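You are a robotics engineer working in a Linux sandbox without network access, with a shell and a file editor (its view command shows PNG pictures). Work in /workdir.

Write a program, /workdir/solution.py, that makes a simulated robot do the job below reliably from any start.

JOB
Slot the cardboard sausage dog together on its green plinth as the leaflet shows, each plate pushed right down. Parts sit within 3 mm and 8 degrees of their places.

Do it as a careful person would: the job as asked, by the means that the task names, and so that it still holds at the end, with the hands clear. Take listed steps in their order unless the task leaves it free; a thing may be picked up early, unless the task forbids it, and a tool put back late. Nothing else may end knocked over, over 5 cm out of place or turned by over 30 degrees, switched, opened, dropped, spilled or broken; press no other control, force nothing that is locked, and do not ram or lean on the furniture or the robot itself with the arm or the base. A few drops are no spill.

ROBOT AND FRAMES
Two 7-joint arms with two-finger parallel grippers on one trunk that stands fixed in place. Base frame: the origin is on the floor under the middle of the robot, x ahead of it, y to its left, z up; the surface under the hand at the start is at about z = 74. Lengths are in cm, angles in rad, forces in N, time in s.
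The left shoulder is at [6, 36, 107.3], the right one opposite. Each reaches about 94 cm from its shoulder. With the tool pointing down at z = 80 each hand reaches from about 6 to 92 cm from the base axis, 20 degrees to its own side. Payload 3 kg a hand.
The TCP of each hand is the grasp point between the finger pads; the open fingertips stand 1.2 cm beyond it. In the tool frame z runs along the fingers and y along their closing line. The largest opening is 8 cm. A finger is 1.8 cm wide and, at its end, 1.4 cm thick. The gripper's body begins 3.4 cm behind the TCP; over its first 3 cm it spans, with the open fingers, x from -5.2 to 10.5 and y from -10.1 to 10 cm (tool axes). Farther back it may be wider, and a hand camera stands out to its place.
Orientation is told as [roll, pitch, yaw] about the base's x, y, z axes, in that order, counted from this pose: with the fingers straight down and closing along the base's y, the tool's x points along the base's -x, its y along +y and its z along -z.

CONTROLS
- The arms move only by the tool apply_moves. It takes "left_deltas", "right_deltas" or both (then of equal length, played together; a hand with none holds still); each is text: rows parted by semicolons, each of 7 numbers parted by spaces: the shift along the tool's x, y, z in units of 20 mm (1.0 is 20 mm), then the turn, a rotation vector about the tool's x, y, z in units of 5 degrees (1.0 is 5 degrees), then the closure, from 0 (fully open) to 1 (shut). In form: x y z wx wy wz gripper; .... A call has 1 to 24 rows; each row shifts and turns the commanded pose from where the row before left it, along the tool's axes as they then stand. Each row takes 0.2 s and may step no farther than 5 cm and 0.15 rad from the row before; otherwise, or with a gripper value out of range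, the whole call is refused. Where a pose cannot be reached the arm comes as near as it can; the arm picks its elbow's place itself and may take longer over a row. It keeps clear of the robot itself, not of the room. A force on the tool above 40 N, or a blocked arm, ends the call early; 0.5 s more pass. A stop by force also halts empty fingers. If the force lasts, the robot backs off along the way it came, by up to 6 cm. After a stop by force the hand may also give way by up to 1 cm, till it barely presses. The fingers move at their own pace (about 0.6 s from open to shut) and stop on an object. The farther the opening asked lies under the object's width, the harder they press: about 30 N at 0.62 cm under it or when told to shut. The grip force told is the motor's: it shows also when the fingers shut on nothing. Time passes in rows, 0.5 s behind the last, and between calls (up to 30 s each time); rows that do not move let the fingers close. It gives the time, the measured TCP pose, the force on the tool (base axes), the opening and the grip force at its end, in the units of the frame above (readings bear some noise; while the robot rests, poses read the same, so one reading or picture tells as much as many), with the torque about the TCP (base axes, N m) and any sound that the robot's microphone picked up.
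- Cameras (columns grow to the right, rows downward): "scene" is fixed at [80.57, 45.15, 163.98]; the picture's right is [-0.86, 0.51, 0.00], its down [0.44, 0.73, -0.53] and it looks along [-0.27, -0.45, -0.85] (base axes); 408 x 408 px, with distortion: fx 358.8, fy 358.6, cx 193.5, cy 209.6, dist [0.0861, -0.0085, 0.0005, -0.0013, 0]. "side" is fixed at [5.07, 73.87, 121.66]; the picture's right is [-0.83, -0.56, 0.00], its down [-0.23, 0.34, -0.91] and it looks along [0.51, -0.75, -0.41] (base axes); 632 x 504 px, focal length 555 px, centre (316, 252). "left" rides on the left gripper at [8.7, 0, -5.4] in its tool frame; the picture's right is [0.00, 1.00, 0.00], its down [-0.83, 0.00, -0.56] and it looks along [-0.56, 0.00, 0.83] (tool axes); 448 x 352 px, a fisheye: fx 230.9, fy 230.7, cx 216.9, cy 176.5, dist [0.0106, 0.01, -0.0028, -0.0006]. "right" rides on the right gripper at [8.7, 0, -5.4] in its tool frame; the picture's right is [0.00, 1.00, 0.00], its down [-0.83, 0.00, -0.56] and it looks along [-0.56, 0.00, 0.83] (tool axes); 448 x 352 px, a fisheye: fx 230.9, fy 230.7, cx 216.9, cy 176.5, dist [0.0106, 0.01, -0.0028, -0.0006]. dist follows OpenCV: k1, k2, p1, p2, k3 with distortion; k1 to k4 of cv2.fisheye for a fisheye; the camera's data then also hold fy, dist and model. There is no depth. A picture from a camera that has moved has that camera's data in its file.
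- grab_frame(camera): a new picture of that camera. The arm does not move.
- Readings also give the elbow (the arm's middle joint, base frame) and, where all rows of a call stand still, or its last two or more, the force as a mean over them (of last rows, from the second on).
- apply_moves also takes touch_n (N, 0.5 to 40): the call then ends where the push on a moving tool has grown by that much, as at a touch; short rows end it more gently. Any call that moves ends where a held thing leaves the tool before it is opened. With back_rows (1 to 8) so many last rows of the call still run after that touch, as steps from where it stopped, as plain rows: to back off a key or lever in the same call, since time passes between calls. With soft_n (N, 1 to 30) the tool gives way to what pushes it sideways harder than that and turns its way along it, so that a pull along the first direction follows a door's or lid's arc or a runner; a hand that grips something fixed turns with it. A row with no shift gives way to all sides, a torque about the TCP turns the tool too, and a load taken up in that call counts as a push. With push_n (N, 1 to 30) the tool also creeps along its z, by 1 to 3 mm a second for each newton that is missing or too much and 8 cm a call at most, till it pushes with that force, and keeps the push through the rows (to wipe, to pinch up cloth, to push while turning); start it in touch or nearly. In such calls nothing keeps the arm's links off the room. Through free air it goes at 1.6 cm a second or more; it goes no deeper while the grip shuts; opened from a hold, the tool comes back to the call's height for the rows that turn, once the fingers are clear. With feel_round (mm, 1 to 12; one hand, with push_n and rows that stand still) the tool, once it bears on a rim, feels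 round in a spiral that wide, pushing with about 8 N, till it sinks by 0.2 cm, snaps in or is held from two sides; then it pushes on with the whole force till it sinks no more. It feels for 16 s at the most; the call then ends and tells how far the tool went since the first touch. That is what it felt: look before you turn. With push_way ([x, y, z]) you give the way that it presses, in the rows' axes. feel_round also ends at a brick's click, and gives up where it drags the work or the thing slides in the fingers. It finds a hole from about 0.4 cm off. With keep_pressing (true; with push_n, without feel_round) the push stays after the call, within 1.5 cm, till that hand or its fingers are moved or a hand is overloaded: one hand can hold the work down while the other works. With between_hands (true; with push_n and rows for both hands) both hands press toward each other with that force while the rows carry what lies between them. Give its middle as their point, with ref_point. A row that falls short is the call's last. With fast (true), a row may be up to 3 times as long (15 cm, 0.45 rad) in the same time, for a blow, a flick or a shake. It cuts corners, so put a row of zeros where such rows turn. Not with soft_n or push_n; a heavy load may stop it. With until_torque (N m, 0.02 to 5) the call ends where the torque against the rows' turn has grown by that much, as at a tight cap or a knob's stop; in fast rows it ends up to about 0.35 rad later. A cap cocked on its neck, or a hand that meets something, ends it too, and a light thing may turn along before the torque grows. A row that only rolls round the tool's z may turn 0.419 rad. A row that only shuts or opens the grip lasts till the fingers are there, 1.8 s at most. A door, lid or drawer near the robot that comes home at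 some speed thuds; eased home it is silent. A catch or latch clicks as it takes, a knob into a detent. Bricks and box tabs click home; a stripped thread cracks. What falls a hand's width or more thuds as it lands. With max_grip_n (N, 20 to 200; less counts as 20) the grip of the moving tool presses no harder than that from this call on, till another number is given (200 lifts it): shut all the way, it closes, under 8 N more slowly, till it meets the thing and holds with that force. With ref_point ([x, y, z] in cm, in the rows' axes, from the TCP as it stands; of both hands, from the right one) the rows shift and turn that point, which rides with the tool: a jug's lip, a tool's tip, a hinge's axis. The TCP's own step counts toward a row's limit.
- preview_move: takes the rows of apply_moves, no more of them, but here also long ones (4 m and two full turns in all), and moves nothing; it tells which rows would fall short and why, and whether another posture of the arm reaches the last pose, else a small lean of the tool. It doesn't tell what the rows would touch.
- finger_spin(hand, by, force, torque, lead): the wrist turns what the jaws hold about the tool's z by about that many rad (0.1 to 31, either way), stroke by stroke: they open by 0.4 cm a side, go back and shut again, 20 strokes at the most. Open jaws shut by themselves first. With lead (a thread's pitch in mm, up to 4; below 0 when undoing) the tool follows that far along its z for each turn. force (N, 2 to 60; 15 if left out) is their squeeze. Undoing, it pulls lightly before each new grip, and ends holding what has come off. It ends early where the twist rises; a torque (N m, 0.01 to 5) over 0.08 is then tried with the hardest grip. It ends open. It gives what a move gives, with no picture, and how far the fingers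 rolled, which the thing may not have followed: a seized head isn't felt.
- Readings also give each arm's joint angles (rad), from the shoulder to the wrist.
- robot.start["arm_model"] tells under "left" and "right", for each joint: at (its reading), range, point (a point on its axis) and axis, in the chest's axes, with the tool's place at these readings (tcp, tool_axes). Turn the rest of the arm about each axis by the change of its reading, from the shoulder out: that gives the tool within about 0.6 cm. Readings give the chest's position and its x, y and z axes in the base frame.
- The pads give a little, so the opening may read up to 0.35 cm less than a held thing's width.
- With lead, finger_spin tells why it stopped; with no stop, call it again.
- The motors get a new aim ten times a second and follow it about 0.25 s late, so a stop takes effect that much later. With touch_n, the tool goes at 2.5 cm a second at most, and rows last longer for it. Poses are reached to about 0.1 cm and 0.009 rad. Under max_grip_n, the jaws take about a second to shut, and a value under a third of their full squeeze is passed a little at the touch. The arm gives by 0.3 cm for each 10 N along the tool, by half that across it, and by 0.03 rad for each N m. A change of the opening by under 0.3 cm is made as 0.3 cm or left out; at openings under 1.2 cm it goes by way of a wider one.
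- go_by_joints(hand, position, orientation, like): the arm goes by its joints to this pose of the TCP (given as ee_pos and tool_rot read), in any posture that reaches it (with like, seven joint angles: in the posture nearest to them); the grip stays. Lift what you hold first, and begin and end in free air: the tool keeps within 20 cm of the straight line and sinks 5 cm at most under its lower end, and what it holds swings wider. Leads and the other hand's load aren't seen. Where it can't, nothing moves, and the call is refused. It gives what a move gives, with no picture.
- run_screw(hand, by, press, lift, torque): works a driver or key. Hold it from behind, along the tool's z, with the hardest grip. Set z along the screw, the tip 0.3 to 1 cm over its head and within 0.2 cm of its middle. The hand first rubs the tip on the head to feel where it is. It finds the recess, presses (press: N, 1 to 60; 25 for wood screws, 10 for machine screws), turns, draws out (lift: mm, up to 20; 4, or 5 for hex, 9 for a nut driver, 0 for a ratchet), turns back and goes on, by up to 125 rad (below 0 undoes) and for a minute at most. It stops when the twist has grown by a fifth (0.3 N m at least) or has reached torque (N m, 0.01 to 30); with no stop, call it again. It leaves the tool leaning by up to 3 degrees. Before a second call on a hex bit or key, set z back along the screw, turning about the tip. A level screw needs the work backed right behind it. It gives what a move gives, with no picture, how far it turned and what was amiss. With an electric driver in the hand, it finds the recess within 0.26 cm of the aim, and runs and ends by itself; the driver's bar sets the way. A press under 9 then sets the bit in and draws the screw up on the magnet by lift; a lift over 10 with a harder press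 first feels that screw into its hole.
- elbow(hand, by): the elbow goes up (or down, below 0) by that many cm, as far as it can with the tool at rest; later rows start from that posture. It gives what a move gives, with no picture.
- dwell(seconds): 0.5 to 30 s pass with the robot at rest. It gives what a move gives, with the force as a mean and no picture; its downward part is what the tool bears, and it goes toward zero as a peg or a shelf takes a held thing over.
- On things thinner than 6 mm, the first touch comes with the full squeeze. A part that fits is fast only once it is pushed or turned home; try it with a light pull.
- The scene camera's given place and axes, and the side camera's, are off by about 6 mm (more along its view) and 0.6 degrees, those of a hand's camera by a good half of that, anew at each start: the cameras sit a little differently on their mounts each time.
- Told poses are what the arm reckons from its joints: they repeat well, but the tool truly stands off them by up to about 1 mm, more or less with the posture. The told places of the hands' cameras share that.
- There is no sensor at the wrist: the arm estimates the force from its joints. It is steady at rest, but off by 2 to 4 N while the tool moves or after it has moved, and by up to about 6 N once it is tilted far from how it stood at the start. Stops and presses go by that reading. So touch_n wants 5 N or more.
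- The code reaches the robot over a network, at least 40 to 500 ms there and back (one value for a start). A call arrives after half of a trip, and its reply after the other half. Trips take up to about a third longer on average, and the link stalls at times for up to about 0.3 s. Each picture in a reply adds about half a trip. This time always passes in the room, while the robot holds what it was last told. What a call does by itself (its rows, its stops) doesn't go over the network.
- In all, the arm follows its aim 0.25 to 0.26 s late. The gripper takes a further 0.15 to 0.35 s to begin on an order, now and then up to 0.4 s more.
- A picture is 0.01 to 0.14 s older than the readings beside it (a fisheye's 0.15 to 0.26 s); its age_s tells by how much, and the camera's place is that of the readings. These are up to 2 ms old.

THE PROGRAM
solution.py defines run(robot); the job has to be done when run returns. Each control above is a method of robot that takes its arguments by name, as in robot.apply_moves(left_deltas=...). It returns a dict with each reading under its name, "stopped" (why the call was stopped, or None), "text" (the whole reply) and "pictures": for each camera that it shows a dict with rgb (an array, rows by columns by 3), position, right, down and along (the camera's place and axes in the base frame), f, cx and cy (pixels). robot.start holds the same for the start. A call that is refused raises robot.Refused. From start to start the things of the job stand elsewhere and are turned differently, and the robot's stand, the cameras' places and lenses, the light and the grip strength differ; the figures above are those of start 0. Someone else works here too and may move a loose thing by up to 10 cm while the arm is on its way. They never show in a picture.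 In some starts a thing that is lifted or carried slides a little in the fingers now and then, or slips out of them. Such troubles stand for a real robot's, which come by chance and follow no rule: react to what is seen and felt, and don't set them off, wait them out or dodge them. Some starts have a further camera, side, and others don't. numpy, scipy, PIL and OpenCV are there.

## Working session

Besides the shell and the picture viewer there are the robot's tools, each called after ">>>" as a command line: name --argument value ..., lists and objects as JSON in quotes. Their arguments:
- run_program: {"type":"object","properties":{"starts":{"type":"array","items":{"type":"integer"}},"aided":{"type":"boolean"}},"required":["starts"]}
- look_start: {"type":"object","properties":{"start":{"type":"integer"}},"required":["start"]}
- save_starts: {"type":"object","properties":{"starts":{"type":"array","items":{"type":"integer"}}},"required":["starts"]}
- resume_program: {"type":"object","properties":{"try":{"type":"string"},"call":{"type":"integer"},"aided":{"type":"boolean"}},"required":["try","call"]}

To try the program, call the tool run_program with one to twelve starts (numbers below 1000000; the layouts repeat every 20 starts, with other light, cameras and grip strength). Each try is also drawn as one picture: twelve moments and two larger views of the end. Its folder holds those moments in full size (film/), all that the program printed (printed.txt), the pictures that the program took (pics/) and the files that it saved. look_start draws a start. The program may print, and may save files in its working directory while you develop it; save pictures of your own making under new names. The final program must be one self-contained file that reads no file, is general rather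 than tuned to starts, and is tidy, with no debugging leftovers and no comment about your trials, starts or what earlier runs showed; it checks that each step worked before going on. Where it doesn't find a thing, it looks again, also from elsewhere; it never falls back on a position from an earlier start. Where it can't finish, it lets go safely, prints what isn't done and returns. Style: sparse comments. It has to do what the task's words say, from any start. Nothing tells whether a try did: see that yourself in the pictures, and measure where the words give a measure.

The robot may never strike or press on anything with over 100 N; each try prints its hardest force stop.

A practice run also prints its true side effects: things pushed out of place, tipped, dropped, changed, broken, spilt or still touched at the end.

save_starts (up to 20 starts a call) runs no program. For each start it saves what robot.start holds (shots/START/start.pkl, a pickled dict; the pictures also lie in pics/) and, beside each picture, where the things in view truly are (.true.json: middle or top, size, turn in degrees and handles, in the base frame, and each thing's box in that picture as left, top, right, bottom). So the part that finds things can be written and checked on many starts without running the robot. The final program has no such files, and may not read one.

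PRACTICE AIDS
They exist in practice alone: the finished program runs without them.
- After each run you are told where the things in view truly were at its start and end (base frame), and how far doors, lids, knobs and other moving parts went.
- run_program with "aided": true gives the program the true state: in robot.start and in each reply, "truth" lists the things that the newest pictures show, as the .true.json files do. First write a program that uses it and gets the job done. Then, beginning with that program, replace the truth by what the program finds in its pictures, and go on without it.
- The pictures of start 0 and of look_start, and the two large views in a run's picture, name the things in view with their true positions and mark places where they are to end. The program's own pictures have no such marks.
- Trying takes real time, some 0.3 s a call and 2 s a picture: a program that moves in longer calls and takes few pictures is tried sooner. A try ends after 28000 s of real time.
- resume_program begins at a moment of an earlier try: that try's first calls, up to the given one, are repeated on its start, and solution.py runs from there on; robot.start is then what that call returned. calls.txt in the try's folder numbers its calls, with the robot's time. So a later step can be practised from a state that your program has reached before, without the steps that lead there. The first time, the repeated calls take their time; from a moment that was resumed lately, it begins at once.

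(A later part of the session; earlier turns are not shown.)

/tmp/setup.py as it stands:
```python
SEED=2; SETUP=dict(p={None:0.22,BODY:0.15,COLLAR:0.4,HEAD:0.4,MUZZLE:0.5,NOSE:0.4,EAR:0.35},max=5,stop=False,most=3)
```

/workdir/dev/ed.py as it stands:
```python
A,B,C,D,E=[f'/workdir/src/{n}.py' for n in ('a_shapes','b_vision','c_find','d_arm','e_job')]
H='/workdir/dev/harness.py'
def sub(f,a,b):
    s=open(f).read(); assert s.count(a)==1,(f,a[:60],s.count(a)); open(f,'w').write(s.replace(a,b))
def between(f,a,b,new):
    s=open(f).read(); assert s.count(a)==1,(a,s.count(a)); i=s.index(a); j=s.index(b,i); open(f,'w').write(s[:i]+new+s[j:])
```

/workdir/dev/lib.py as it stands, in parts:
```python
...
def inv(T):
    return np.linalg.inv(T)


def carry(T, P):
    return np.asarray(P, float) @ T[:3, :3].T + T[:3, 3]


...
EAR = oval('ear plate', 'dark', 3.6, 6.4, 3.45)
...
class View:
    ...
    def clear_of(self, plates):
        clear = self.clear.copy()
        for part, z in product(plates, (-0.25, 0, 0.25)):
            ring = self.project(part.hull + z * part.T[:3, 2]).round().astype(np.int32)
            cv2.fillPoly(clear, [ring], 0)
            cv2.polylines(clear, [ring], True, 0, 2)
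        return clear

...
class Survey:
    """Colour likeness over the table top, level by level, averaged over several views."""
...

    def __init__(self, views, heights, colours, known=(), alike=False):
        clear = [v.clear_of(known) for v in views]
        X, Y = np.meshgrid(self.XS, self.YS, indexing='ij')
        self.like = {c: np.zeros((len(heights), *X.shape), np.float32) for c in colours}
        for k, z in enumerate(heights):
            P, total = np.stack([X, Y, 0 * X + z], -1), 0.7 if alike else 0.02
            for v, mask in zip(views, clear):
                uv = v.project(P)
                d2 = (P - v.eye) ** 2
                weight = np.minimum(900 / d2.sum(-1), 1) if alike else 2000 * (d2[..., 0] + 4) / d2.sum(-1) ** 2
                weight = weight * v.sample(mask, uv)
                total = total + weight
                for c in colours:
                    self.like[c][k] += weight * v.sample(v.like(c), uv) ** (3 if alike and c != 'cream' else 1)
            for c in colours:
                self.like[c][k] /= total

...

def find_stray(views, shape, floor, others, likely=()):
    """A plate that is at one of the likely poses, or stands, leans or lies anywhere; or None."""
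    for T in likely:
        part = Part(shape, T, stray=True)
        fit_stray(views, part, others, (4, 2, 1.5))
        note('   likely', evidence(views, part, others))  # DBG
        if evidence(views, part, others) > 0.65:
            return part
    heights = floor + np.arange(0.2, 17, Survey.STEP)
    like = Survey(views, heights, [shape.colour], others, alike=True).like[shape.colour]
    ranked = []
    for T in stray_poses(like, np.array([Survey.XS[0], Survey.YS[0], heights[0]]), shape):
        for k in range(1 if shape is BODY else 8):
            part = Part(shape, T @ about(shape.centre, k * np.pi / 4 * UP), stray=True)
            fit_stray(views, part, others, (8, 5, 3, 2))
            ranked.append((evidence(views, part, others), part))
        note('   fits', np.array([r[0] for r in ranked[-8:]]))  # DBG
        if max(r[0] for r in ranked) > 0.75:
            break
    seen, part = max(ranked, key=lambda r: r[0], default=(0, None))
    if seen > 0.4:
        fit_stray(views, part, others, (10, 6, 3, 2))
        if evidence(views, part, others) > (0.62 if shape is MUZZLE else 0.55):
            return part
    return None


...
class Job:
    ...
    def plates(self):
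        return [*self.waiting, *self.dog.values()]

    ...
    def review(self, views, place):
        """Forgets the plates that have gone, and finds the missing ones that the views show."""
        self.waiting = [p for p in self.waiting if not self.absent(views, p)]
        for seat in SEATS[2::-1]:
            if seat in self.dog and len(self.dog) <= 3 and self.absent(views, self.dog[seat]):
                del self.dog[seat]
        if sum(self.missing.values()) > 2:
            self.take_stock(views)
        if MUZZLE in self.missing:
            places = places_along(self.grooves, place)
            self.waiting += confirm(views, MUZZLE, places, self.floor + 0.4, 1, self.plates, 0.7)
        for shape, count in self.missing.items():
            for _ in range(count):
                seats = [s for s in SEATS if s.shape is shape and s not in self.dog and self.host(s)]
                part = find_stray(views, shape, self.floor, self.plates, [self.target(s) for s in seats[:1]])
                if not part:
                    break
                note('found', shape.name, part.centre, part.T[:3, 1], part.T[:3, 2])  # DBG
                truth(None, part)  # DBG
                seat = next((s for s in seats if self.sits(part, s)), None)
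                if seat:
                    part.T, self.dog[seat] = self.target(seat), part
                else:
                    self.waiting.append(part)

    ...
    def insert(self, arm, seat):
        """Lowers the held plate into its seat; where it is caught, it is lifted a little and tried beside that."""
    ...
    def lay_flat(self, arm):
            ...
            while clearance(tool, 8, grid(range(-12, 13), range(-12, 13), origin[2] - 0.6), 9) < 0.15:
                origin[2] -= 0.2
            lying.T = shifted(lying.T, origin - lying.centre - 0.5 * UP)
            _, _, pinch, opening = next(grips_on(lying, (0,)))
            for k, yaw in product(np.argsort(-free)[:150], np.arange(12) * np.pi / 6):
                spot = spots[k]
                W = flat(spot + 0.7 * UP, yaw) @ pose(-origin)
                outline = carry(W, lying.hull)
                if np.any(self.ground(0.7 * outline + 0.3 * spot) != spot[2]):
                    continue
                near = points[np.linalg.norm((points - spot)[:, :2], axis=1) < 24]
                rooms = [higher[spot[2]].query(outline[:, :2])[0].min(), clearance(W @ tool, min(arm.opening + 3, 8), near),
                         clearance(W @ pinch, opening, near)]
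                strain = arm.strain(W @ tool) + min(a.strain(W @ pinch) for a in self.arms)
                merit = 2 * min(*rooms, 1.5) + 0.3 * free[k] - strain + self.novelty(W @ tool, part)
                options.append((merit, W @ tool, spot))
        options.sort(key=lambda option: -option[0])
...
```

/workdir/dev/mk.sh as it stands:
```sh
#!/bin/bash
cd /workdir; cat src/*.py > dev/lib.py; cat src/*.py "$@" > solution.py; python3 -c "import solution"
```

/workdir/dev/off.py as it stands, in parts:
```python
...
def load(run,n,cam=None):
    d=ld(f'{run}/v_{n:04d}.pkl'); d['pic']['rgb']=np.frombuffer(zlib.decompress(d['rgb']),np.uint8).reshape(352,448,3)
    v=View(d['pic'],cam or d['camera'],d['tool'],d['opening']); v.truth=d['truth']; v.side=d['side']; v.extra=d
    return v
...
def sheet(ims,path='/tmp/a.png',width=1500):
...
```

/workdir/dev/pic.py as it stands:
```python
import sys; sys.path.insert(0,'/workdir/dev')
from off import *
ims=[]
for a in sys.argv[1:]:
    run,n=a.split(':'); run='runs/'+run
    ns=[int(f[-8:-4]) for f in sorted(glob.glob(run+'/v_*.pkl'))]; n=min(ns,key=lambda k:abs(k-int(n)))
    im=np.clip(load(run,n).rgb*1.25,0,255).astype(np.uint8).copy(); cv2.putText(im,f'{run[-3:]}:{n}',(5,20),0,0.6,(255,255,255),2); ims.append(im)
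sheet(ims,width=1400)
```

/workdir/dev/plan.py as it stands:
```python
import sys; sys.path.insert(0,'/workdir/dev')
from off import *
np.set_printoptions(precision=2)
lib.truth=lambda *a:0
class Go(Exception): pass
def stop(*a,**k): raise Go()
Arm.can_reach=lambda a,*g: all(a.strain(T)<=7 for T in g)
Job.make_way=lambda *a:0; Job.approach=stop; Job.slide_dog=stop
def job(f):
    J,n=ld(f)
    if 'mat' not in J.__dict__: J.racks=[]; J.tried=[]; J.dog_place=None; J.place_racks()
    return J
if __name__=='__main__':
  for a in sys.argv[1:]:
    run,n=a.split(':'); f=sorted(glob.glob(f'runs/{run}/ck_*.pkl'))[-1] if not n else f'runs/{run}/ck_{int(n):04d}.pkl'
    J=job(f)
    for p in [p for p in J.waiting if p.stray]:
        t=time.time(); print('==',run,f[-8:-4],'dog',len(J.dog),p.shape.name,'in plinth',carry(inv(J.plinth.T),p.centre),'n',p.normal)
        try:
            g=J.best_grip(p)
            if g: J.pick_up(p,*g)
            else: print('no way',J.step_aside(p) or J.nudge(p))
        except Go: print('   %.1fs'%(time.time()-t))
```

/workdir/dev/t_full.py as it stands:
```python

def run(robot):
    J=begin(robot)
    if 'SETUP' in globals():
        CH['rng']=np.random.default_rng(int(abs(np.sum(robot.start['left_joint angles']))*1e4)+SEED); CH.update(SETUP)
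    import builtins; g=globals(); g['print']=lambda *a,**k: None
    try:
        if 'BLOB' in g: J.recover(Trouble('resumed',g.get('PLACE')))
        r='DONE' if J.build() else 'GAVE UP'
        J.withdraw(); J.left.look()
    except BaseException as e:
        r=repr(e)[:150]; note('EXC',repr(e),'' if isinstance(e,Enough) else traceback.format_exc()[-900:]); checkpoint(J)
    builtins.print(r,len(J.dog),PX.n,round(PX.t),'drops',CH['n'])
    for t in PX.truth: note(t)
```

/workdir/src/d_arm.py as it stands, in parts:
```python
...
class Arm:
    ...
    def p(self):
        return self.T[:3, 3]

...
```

```bash
cd /workdir && cat src/b_vision.py; python3 dev/pic.py 039_start103:619 039_start103:621 039_start103:623 039_start103:626
```

```text
# ---------------------------------------------------------------- seeing

def log_colour(rgb):
    x = np.log(np.maximum(rgb, 0) + 12.0)
    return np.stack([x[..., 0] - x[..., 1], x[..., 2] - x[..., 1], x.mean(-1)], -1)


class Camera:
    """What is known of a hand's camera: its told place, how it sits off that, and the mat's colour in it."""

    def __init__(self, picture, tool):
        self.place = carry(inv(tool), picture['position'])
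        self.mount = np.zeros(6)
        self.mat = None


class View:
    def __init__(self, picture, camera, tool, opening):
        self.picture, self.camera, self.tool, self.opening = picture, camera, tool, opening
        self.rgb = np.asarray(picture['rgb'], np.float32)
        self.told_eye = carry(tool, camera.place)
        self.told_axes = np.array([picture[k] for k in ('right', 'down', 'along')], float)
        self.colours = log_colour(cv2.GaussianBlur(self.rgb, (0, 0), 0.7))
        self.maps = {}
        c = self.colours
        mat = c[(c[..., 0] < -0.03) & (c[..., 1] > 0) & (c[..., 1] < 0.3) & (c[..., 2] > 3.9)]
        self.mat = np.median(mat, 0) if len(mat) > 4000 else camera.mat
        if self.mat is None:
            self.mat = np.array([-0.08, 0.06, np.median(c[..., 2])])
        if camera.mat is None and len(mat) > 4000:
            camera.mat = self.mat
        self.clear = self.clear_of_hand()

    @property
    def eye(self):
        return self.told_eye + self.camera.mount[:3] @ self.told_axes

    @property
    def axes(self):
        return Rotation.from_rotvec(self.camera.mount[3:]).as_matrix() @ self.told_axes

    def project(self, P):
        q = (P - self.eye) @ self.axes.T
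        pic, k = self.picture, self.picture['dist']
        r = np.hypot(q[..., 0], q[..., 1]) + 1e-9
        a = np.minimum(np.arctan2(r, q[..., 2]), 1.5)
        a2 = a * a
        s = a * (1 + a2 * (k[0] + a2 * (k[1] + a2 * (k[2] + a2 * k[3])))) / r
        return np.stack([pic['f'] * q[..., 0] * s + pic['cx'], pic['fy'] * q[..., 1] * s + pic['cy']], -1)

    def clear_of_hand(self):
        h, w = self.rgb.shape[:2]
        clear = np.zeros((h, w), np.float32)
        cv2.circle(clear, (w // 2, h // 2), int(0.53 * w), 1, -1)
        clear[:4] = clear[-24:] = clear[:, :4] = clear[:, -4:] = 0
        bar = self.project(carry(self.tool, grid([3.2], np.arange(-12, 13), -3.4)))
        cv2.fillPoly(clear, [np.vstack([bar, (w, h), (0, h)]).round().astype(np.int32)], 0)
        for side in (1, -1):
            for stations in (((1.35, -0.06, 1.6), (-1.1, -0.06, 1.9)), ((-0.6, 0.5, 1.9), (-3.6, 0.8, 3.4))):
                corners = [(x, side * (self.opening / 2 + y), z)
                           for z, *ys in stations for y in ys for x in (-1.15, 1.15)]
                hull = cv2.convexHull(self.project(carry(self.tool, corners)).round().astype(np.int32))
                cv2.fillConvexPoly(clear, hull, 0)
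        return clear

    def clear_of(self, plates):
        clear = self.clear.copy()
        for part, z in product(plates, (-0.25, 0, 0.25)):
            ring = self.project(part.hull + z * part.T[:3, 2]).round().astype(np.int32)
            cv2.fillPoly(clear, [ring], 0)
            cv2.polylines(clear, [ring], True, 0, 2)
        return clear

    def like(self, colour):
        if colour not in self.maps:
            mean, spread = COLOURS[colour]
            d2 = np.sum(((self.colours - self.mat - mean) / spread) ** 2, -1)
            self.maps[colour] = (1 / (1 + (d2 / 5) ** 2)).astype(np.float32)
        return self.maps[colour]

    @staticmethod
    def sample(image, uv, how=cv2.INTER_LINEAR):
        grid = uv.astype(np.float32).reshape(-1, 2)
        n = len(grid)
        grid = np.vstack([grid, np.zeros((-n % 512 + 512, 2), np.float32)]).reshape(-1, 512, 2)
        out = cv2.remap(image, grid, None, how, borderValue=0)
        return out.reshape(-1, *image.shape[2:])[:n].reshape(*uv.shape[:-1], *image.shape[2:])

    def outline(self, part, others=()):
        """The part's silhouette points that should show: in its own frame, in the picture, and their normals."""
        P, T, N = part.shape.edges(carry(inv(part.T), self.eye))
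        keep = P[:, 1] > part.sunk if part.sunk else np.ones(len(P), bool)
        P, T, N = P[keep], T[keep], N[keep]
        uv = self.project(carry(part.T, P))
        t = self.project(carry(part.T, P + 0.01 * T)) - uv
        length = np.linalg.norm(t, axis=1) + 1e-9
        n = np.c_[-t[:, 1], t[:, 0]] / length[:, None]
        n *= np.sign(np.sum(n * (self.project(carry(part.T, P + 0.01 * N)) - uv), 1))[:, None]
        keep = (self.sample(self.clear, uv) > 0.99) & (length > 0.015)
        beside = carry(part.T, P + 0.04 * N)
        for other in (part, *(o for o in others if o is not part)):
            back = inv(other.T)
            keep &= ~other.shape.hides(carry(back, beside), carry(back, self.eye))
        return P[keep], uv[keep], n[keep]

    def find_edges(self, uv, n, reach, colour=None, sign=0):
        """The offset of the best colour step along each normal, and whether there is one."""
        d = np.arange(-reach - 3, reach + 3.01, 0.5)
        line = uv[:, None] + d[None, :, None] * n[:, None]
        t = np.c_[-n[:, 1], n[:, 0]][:, None]
        profile = sum(self.sample(self.rgb, line + k * t, cv2.INTER_CUBIC) for k in (-0.8, 0, 0.8)) / 3
        slope = 2 * gaussian_filter1d(profile, 1.4, axis=1, order=1)
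        step = np.linalg.norm(slope, axis=2)
        good = (abs(d) <= reach) & (step > 2.5) & (step >= np.roll(step, 1, 1)) & (step > np.roll(step, -1, 1))
        score = np.sqrt(step) * np.exp(-0.5 * (d / reach) ** 2)
        if sign:
            good &= sign * slope.sum(2) > 0
        if colour:
            like = self.sample(self.like(colour), line)
            inner, outer = np.roll(like, 4, 1), np.roll(like, -4, 1)
            good &= inner > 0.2
            score *= inner * (1.3 - outer)
            if colour in ('plinth', 'wood'):
                good &= (outer < 0.3) | (slope.sum(2) < 0)
            if colour == 'cream':
                good &= step > 0.06 * profile.mean(2)
        i, rows = np.clip((score * good).argmax(1), 1, len(d) - 2), np.arange(len(uv))
        a, b, c = (step[rows, i + k] for k in (-1, 0, 1))
        return d[i] + 0.25 * (a - c) / np.minimum(a - 2 * b + c, -1e-6), good[rows, i]

    def match(self, part, others, reach):
        """Silhouette points, the picture's edges next to them, their normals, and how many should show."""
        P, uv, n = self.outline(part, others)
        if not len(P):
            return P, uv, n, 0
        offset, ok = self.find_edges(uv, n, reach, part.shape.colour)
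        return P[ok], (uv + offset[:, None] * n)[ok], n[ok], len(P)


def misfit(view, T, match):
    P, uv, n, _ = match
    return np.sum((view.project(carry(T, P)) - uv) * n, 1)


def faces(view, part):
    """Whether the view shows the part from the side; edge on, its outline is not to be trusted."""
    eye = carry(inv(part.T), view.eye)
    return abs(eye[2]) > 0.2 * np.linalg.norm(eye)


def match_all(views, parts, others, reach):
    return [(v, p, v.match(p, [*parts, *others], reach)) for v in views for p in parts if faces(v, p)]


def agreement(views, parts, others=()):
    """The share of the parts' silhouettes that the pictures bear out."""
    matches = match_all(views, parts, others, 2)
    hits = sum(np.sum(abs(misfit(v, p.T, m)) < 1.0) for v, p, m in matches)
    return hits / max(sum(m[3] for _, _, m in matches), 25)


def shown(views, part, others):
    """How many points of the part's outline the views should show from close by."""
    return sum(len(v.outline(part, others)[0]) for v in views if faces(v, part) and np.linalg.norm(v.eye - part.p) < 35)


def fit(views, parts, spread, others=(), reaches=(5, 3, 2, 1.5), frame=None):
    """Moves the parts as one onto the pictures' edges; spread is the freedom along and about the frame's axes."""
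    frame = parts[0].T if frame is None else frame
    starts = {p: inv(frame) @ p.T for p in parts}
    spread, x = np.array(spread, float), np.zeros(6)

    def placed(x):
        return frame @ pose(x[:3] * spread[:3], x[3:] * spread[3:])

    for reach in reaches:
        matches = match_all(views, parts, others, reach)

        def errors(x):
            T = placed(x)
            return np.concatenate([[], *(misfit(v, T @ starts[p], m) for v, p, m in matches)])

        for _ in range(4):
            r = errors(x)
            J = np.stack([(errors(x + 1e-3 * e) - r) / 1e-3 for e in np.eye(6)], 1)
            w = 1.5 / (1 + (r / (0.3 * reach)) ** 2)
            x = x - np.linalg.solve(J.T @ (J * w[:, None]) + np.eye(6), J.T @ (w * r) + x)
        for p in parts:
            p.T = placed(x) @ starts[p]
    return agreement(views, parts, others)
```

View /tmp/a.png

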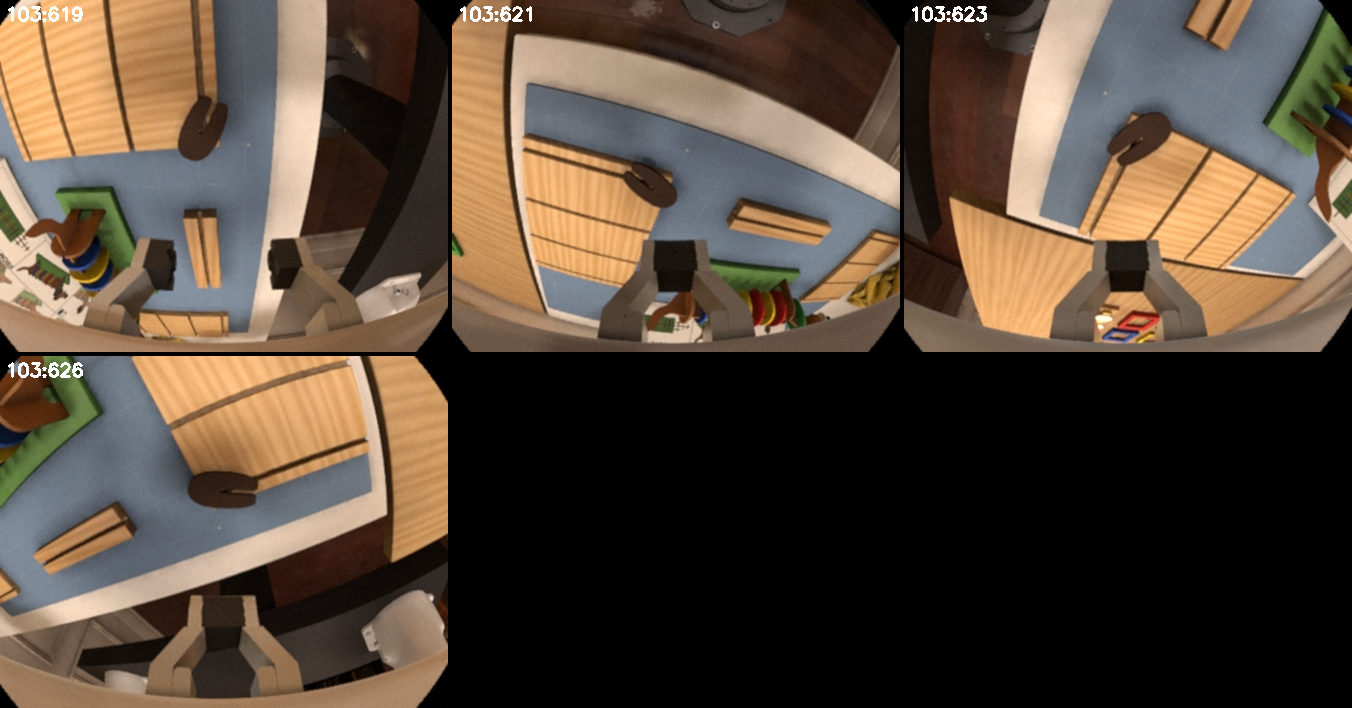

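```bash
cd /workdir && PYTHONPATH=dev python3 - <<'EOF'
from ed import *
sub(B,"""    def like(self, colour):
""","""    def over_table(self, mat):
        \"\"\"Which pixels do not look past the table's front edge, where the floor is as dark as some plates.\"\"\"
        pic, (y, x) = self.picture, np.indices(self.clear.shape)
        x, y = (x - pic['cx']) / pic['f'], (y - pic['cy']) / pic['fy']
        a, eye = np.hypot(x, y), carry(inv(mat), self.eye)
        rays = np.stack([x * np.sinc(a / np.pi), y * np.sinc(a / np.pi), np.cos(a)], -1) @ self.axes @ mat[:3, :3]
        return rays @ (eye[2], 0, -20 - eye[0]) > 0

    def like(self, colour):
""")
sub(C,"""colours, known=(), alike=False):
        clear = [v.clear_of(known) for v in views]
""","""colours, masks=None, alike=False):
        masks = masks or [v.clear for v in views]
""")
sub(C,"zip(views, clear)","zip(views, masks)")
sub(C,"def find_stray(views, shape, floor, others","def find_stray(views, shape, mat, others")
sub(C,"""    heights = floor + np.arange(0.2, 17, Survey.STEP)
    like = Survey(views, heights, [shape.colour], others, alike=True)""","""    heights = mat[2, 3] + np.arange(0.2, 17, Survey.STEP)
    masks = [v.clear_of(others) * v.over_table(mat) for v in views]
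    like = Survey(views, heights, [shape.colour], masks, alike=True)""")
sub(E,"find_stray(views, shape, self.floor,","find_stray(views, shape, self.mat,")
sub(E,"0.7 * outline + 0.3 * spot","0.85 * outline + 0.15 * spot")
EOF
dev/mk.sh; python3 - <<'EOF'
import sys; sys.path.insert(0,'/workdir/dev')
from plan import *
J=job('/workdir/runs/026_start103/ck_0585.pkl')
vs=[load('runs/039_start103',n) for n in (619,621,623,626)]
t=time.time(); p=find_stray(vs,EAR,J.mat,J.plates); print(p and p.centre,time.time()-t)
sheet([(v.rgb*(0.4+0.6*v.over_table(J.mat))[...,None]).astype(np.uint8) for v in vs])
EOF
```

```text
   cand 0.5089870582472698 [ 46.74 -13.2   75.99] [-0.15  0.06  0.99]
   cand 0.49043125785763547 [ 46.79 -13.01  75.44] [ 0.38 -0.19  0.91]
   cand 0.48905610120166476 [ 47.02 -13.09  75.66] [-0.36  0.44  0.82]
   fits [0.87 0.25 0.16 0.22 0.67 0.24 0.19 0.25]
[ 46.8  -12.97  76.23] 4.663082838058472
```

View /tmp/a.png

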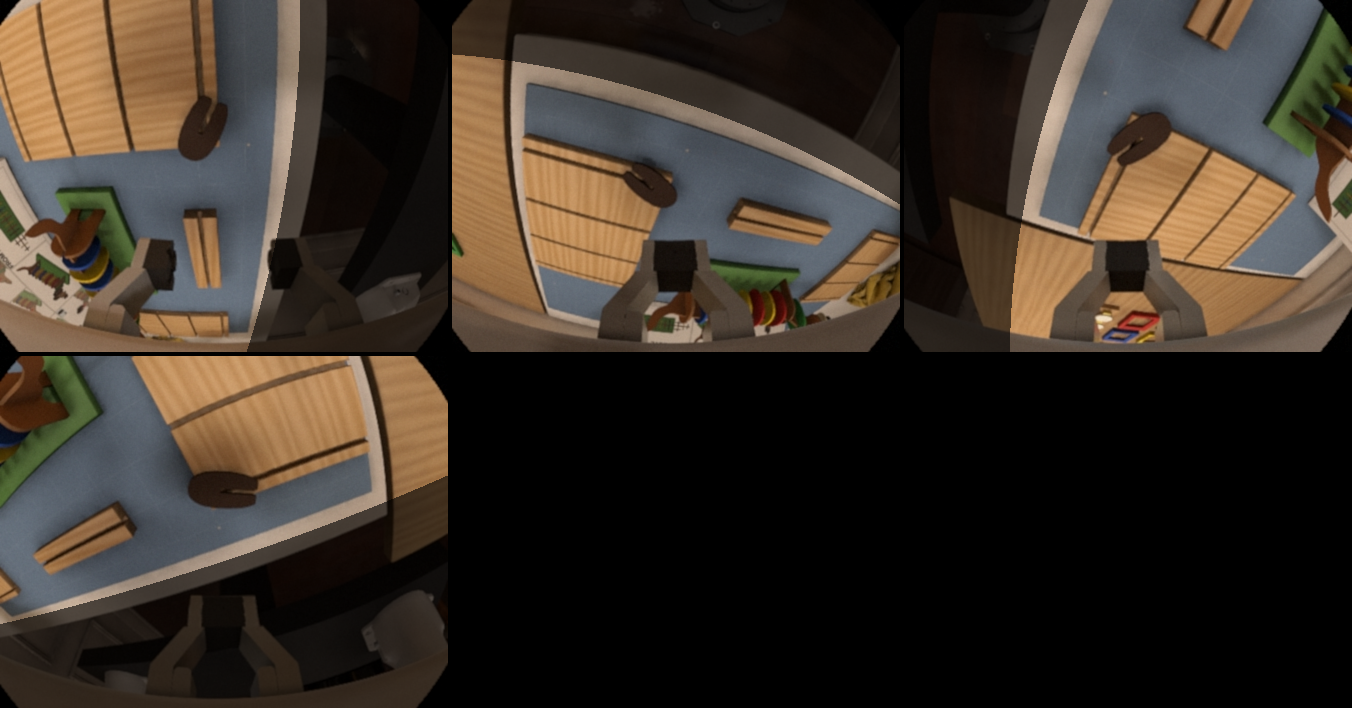

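```bash
cd /workdir && sed -i 's/(eye\[2\], 0, -20 - eye\[0\])/(eye[2], 0, -22 - eye[0])/' src/b_vision.py && echo 'SEED=5; SETUP=dict(p={None:0.05,COLLAR:0.15,HEAD:0.15,MUZZLE:0.15,NOSE:0.1,EAR:0.1},max=1,stop=False,most=3)' > /tmp/setup.py && dev/mk.sh dev/harness.py /tmp/setup.py dev/t_full.py && cp -r src dev/src_040
```

```text
(no output)
```

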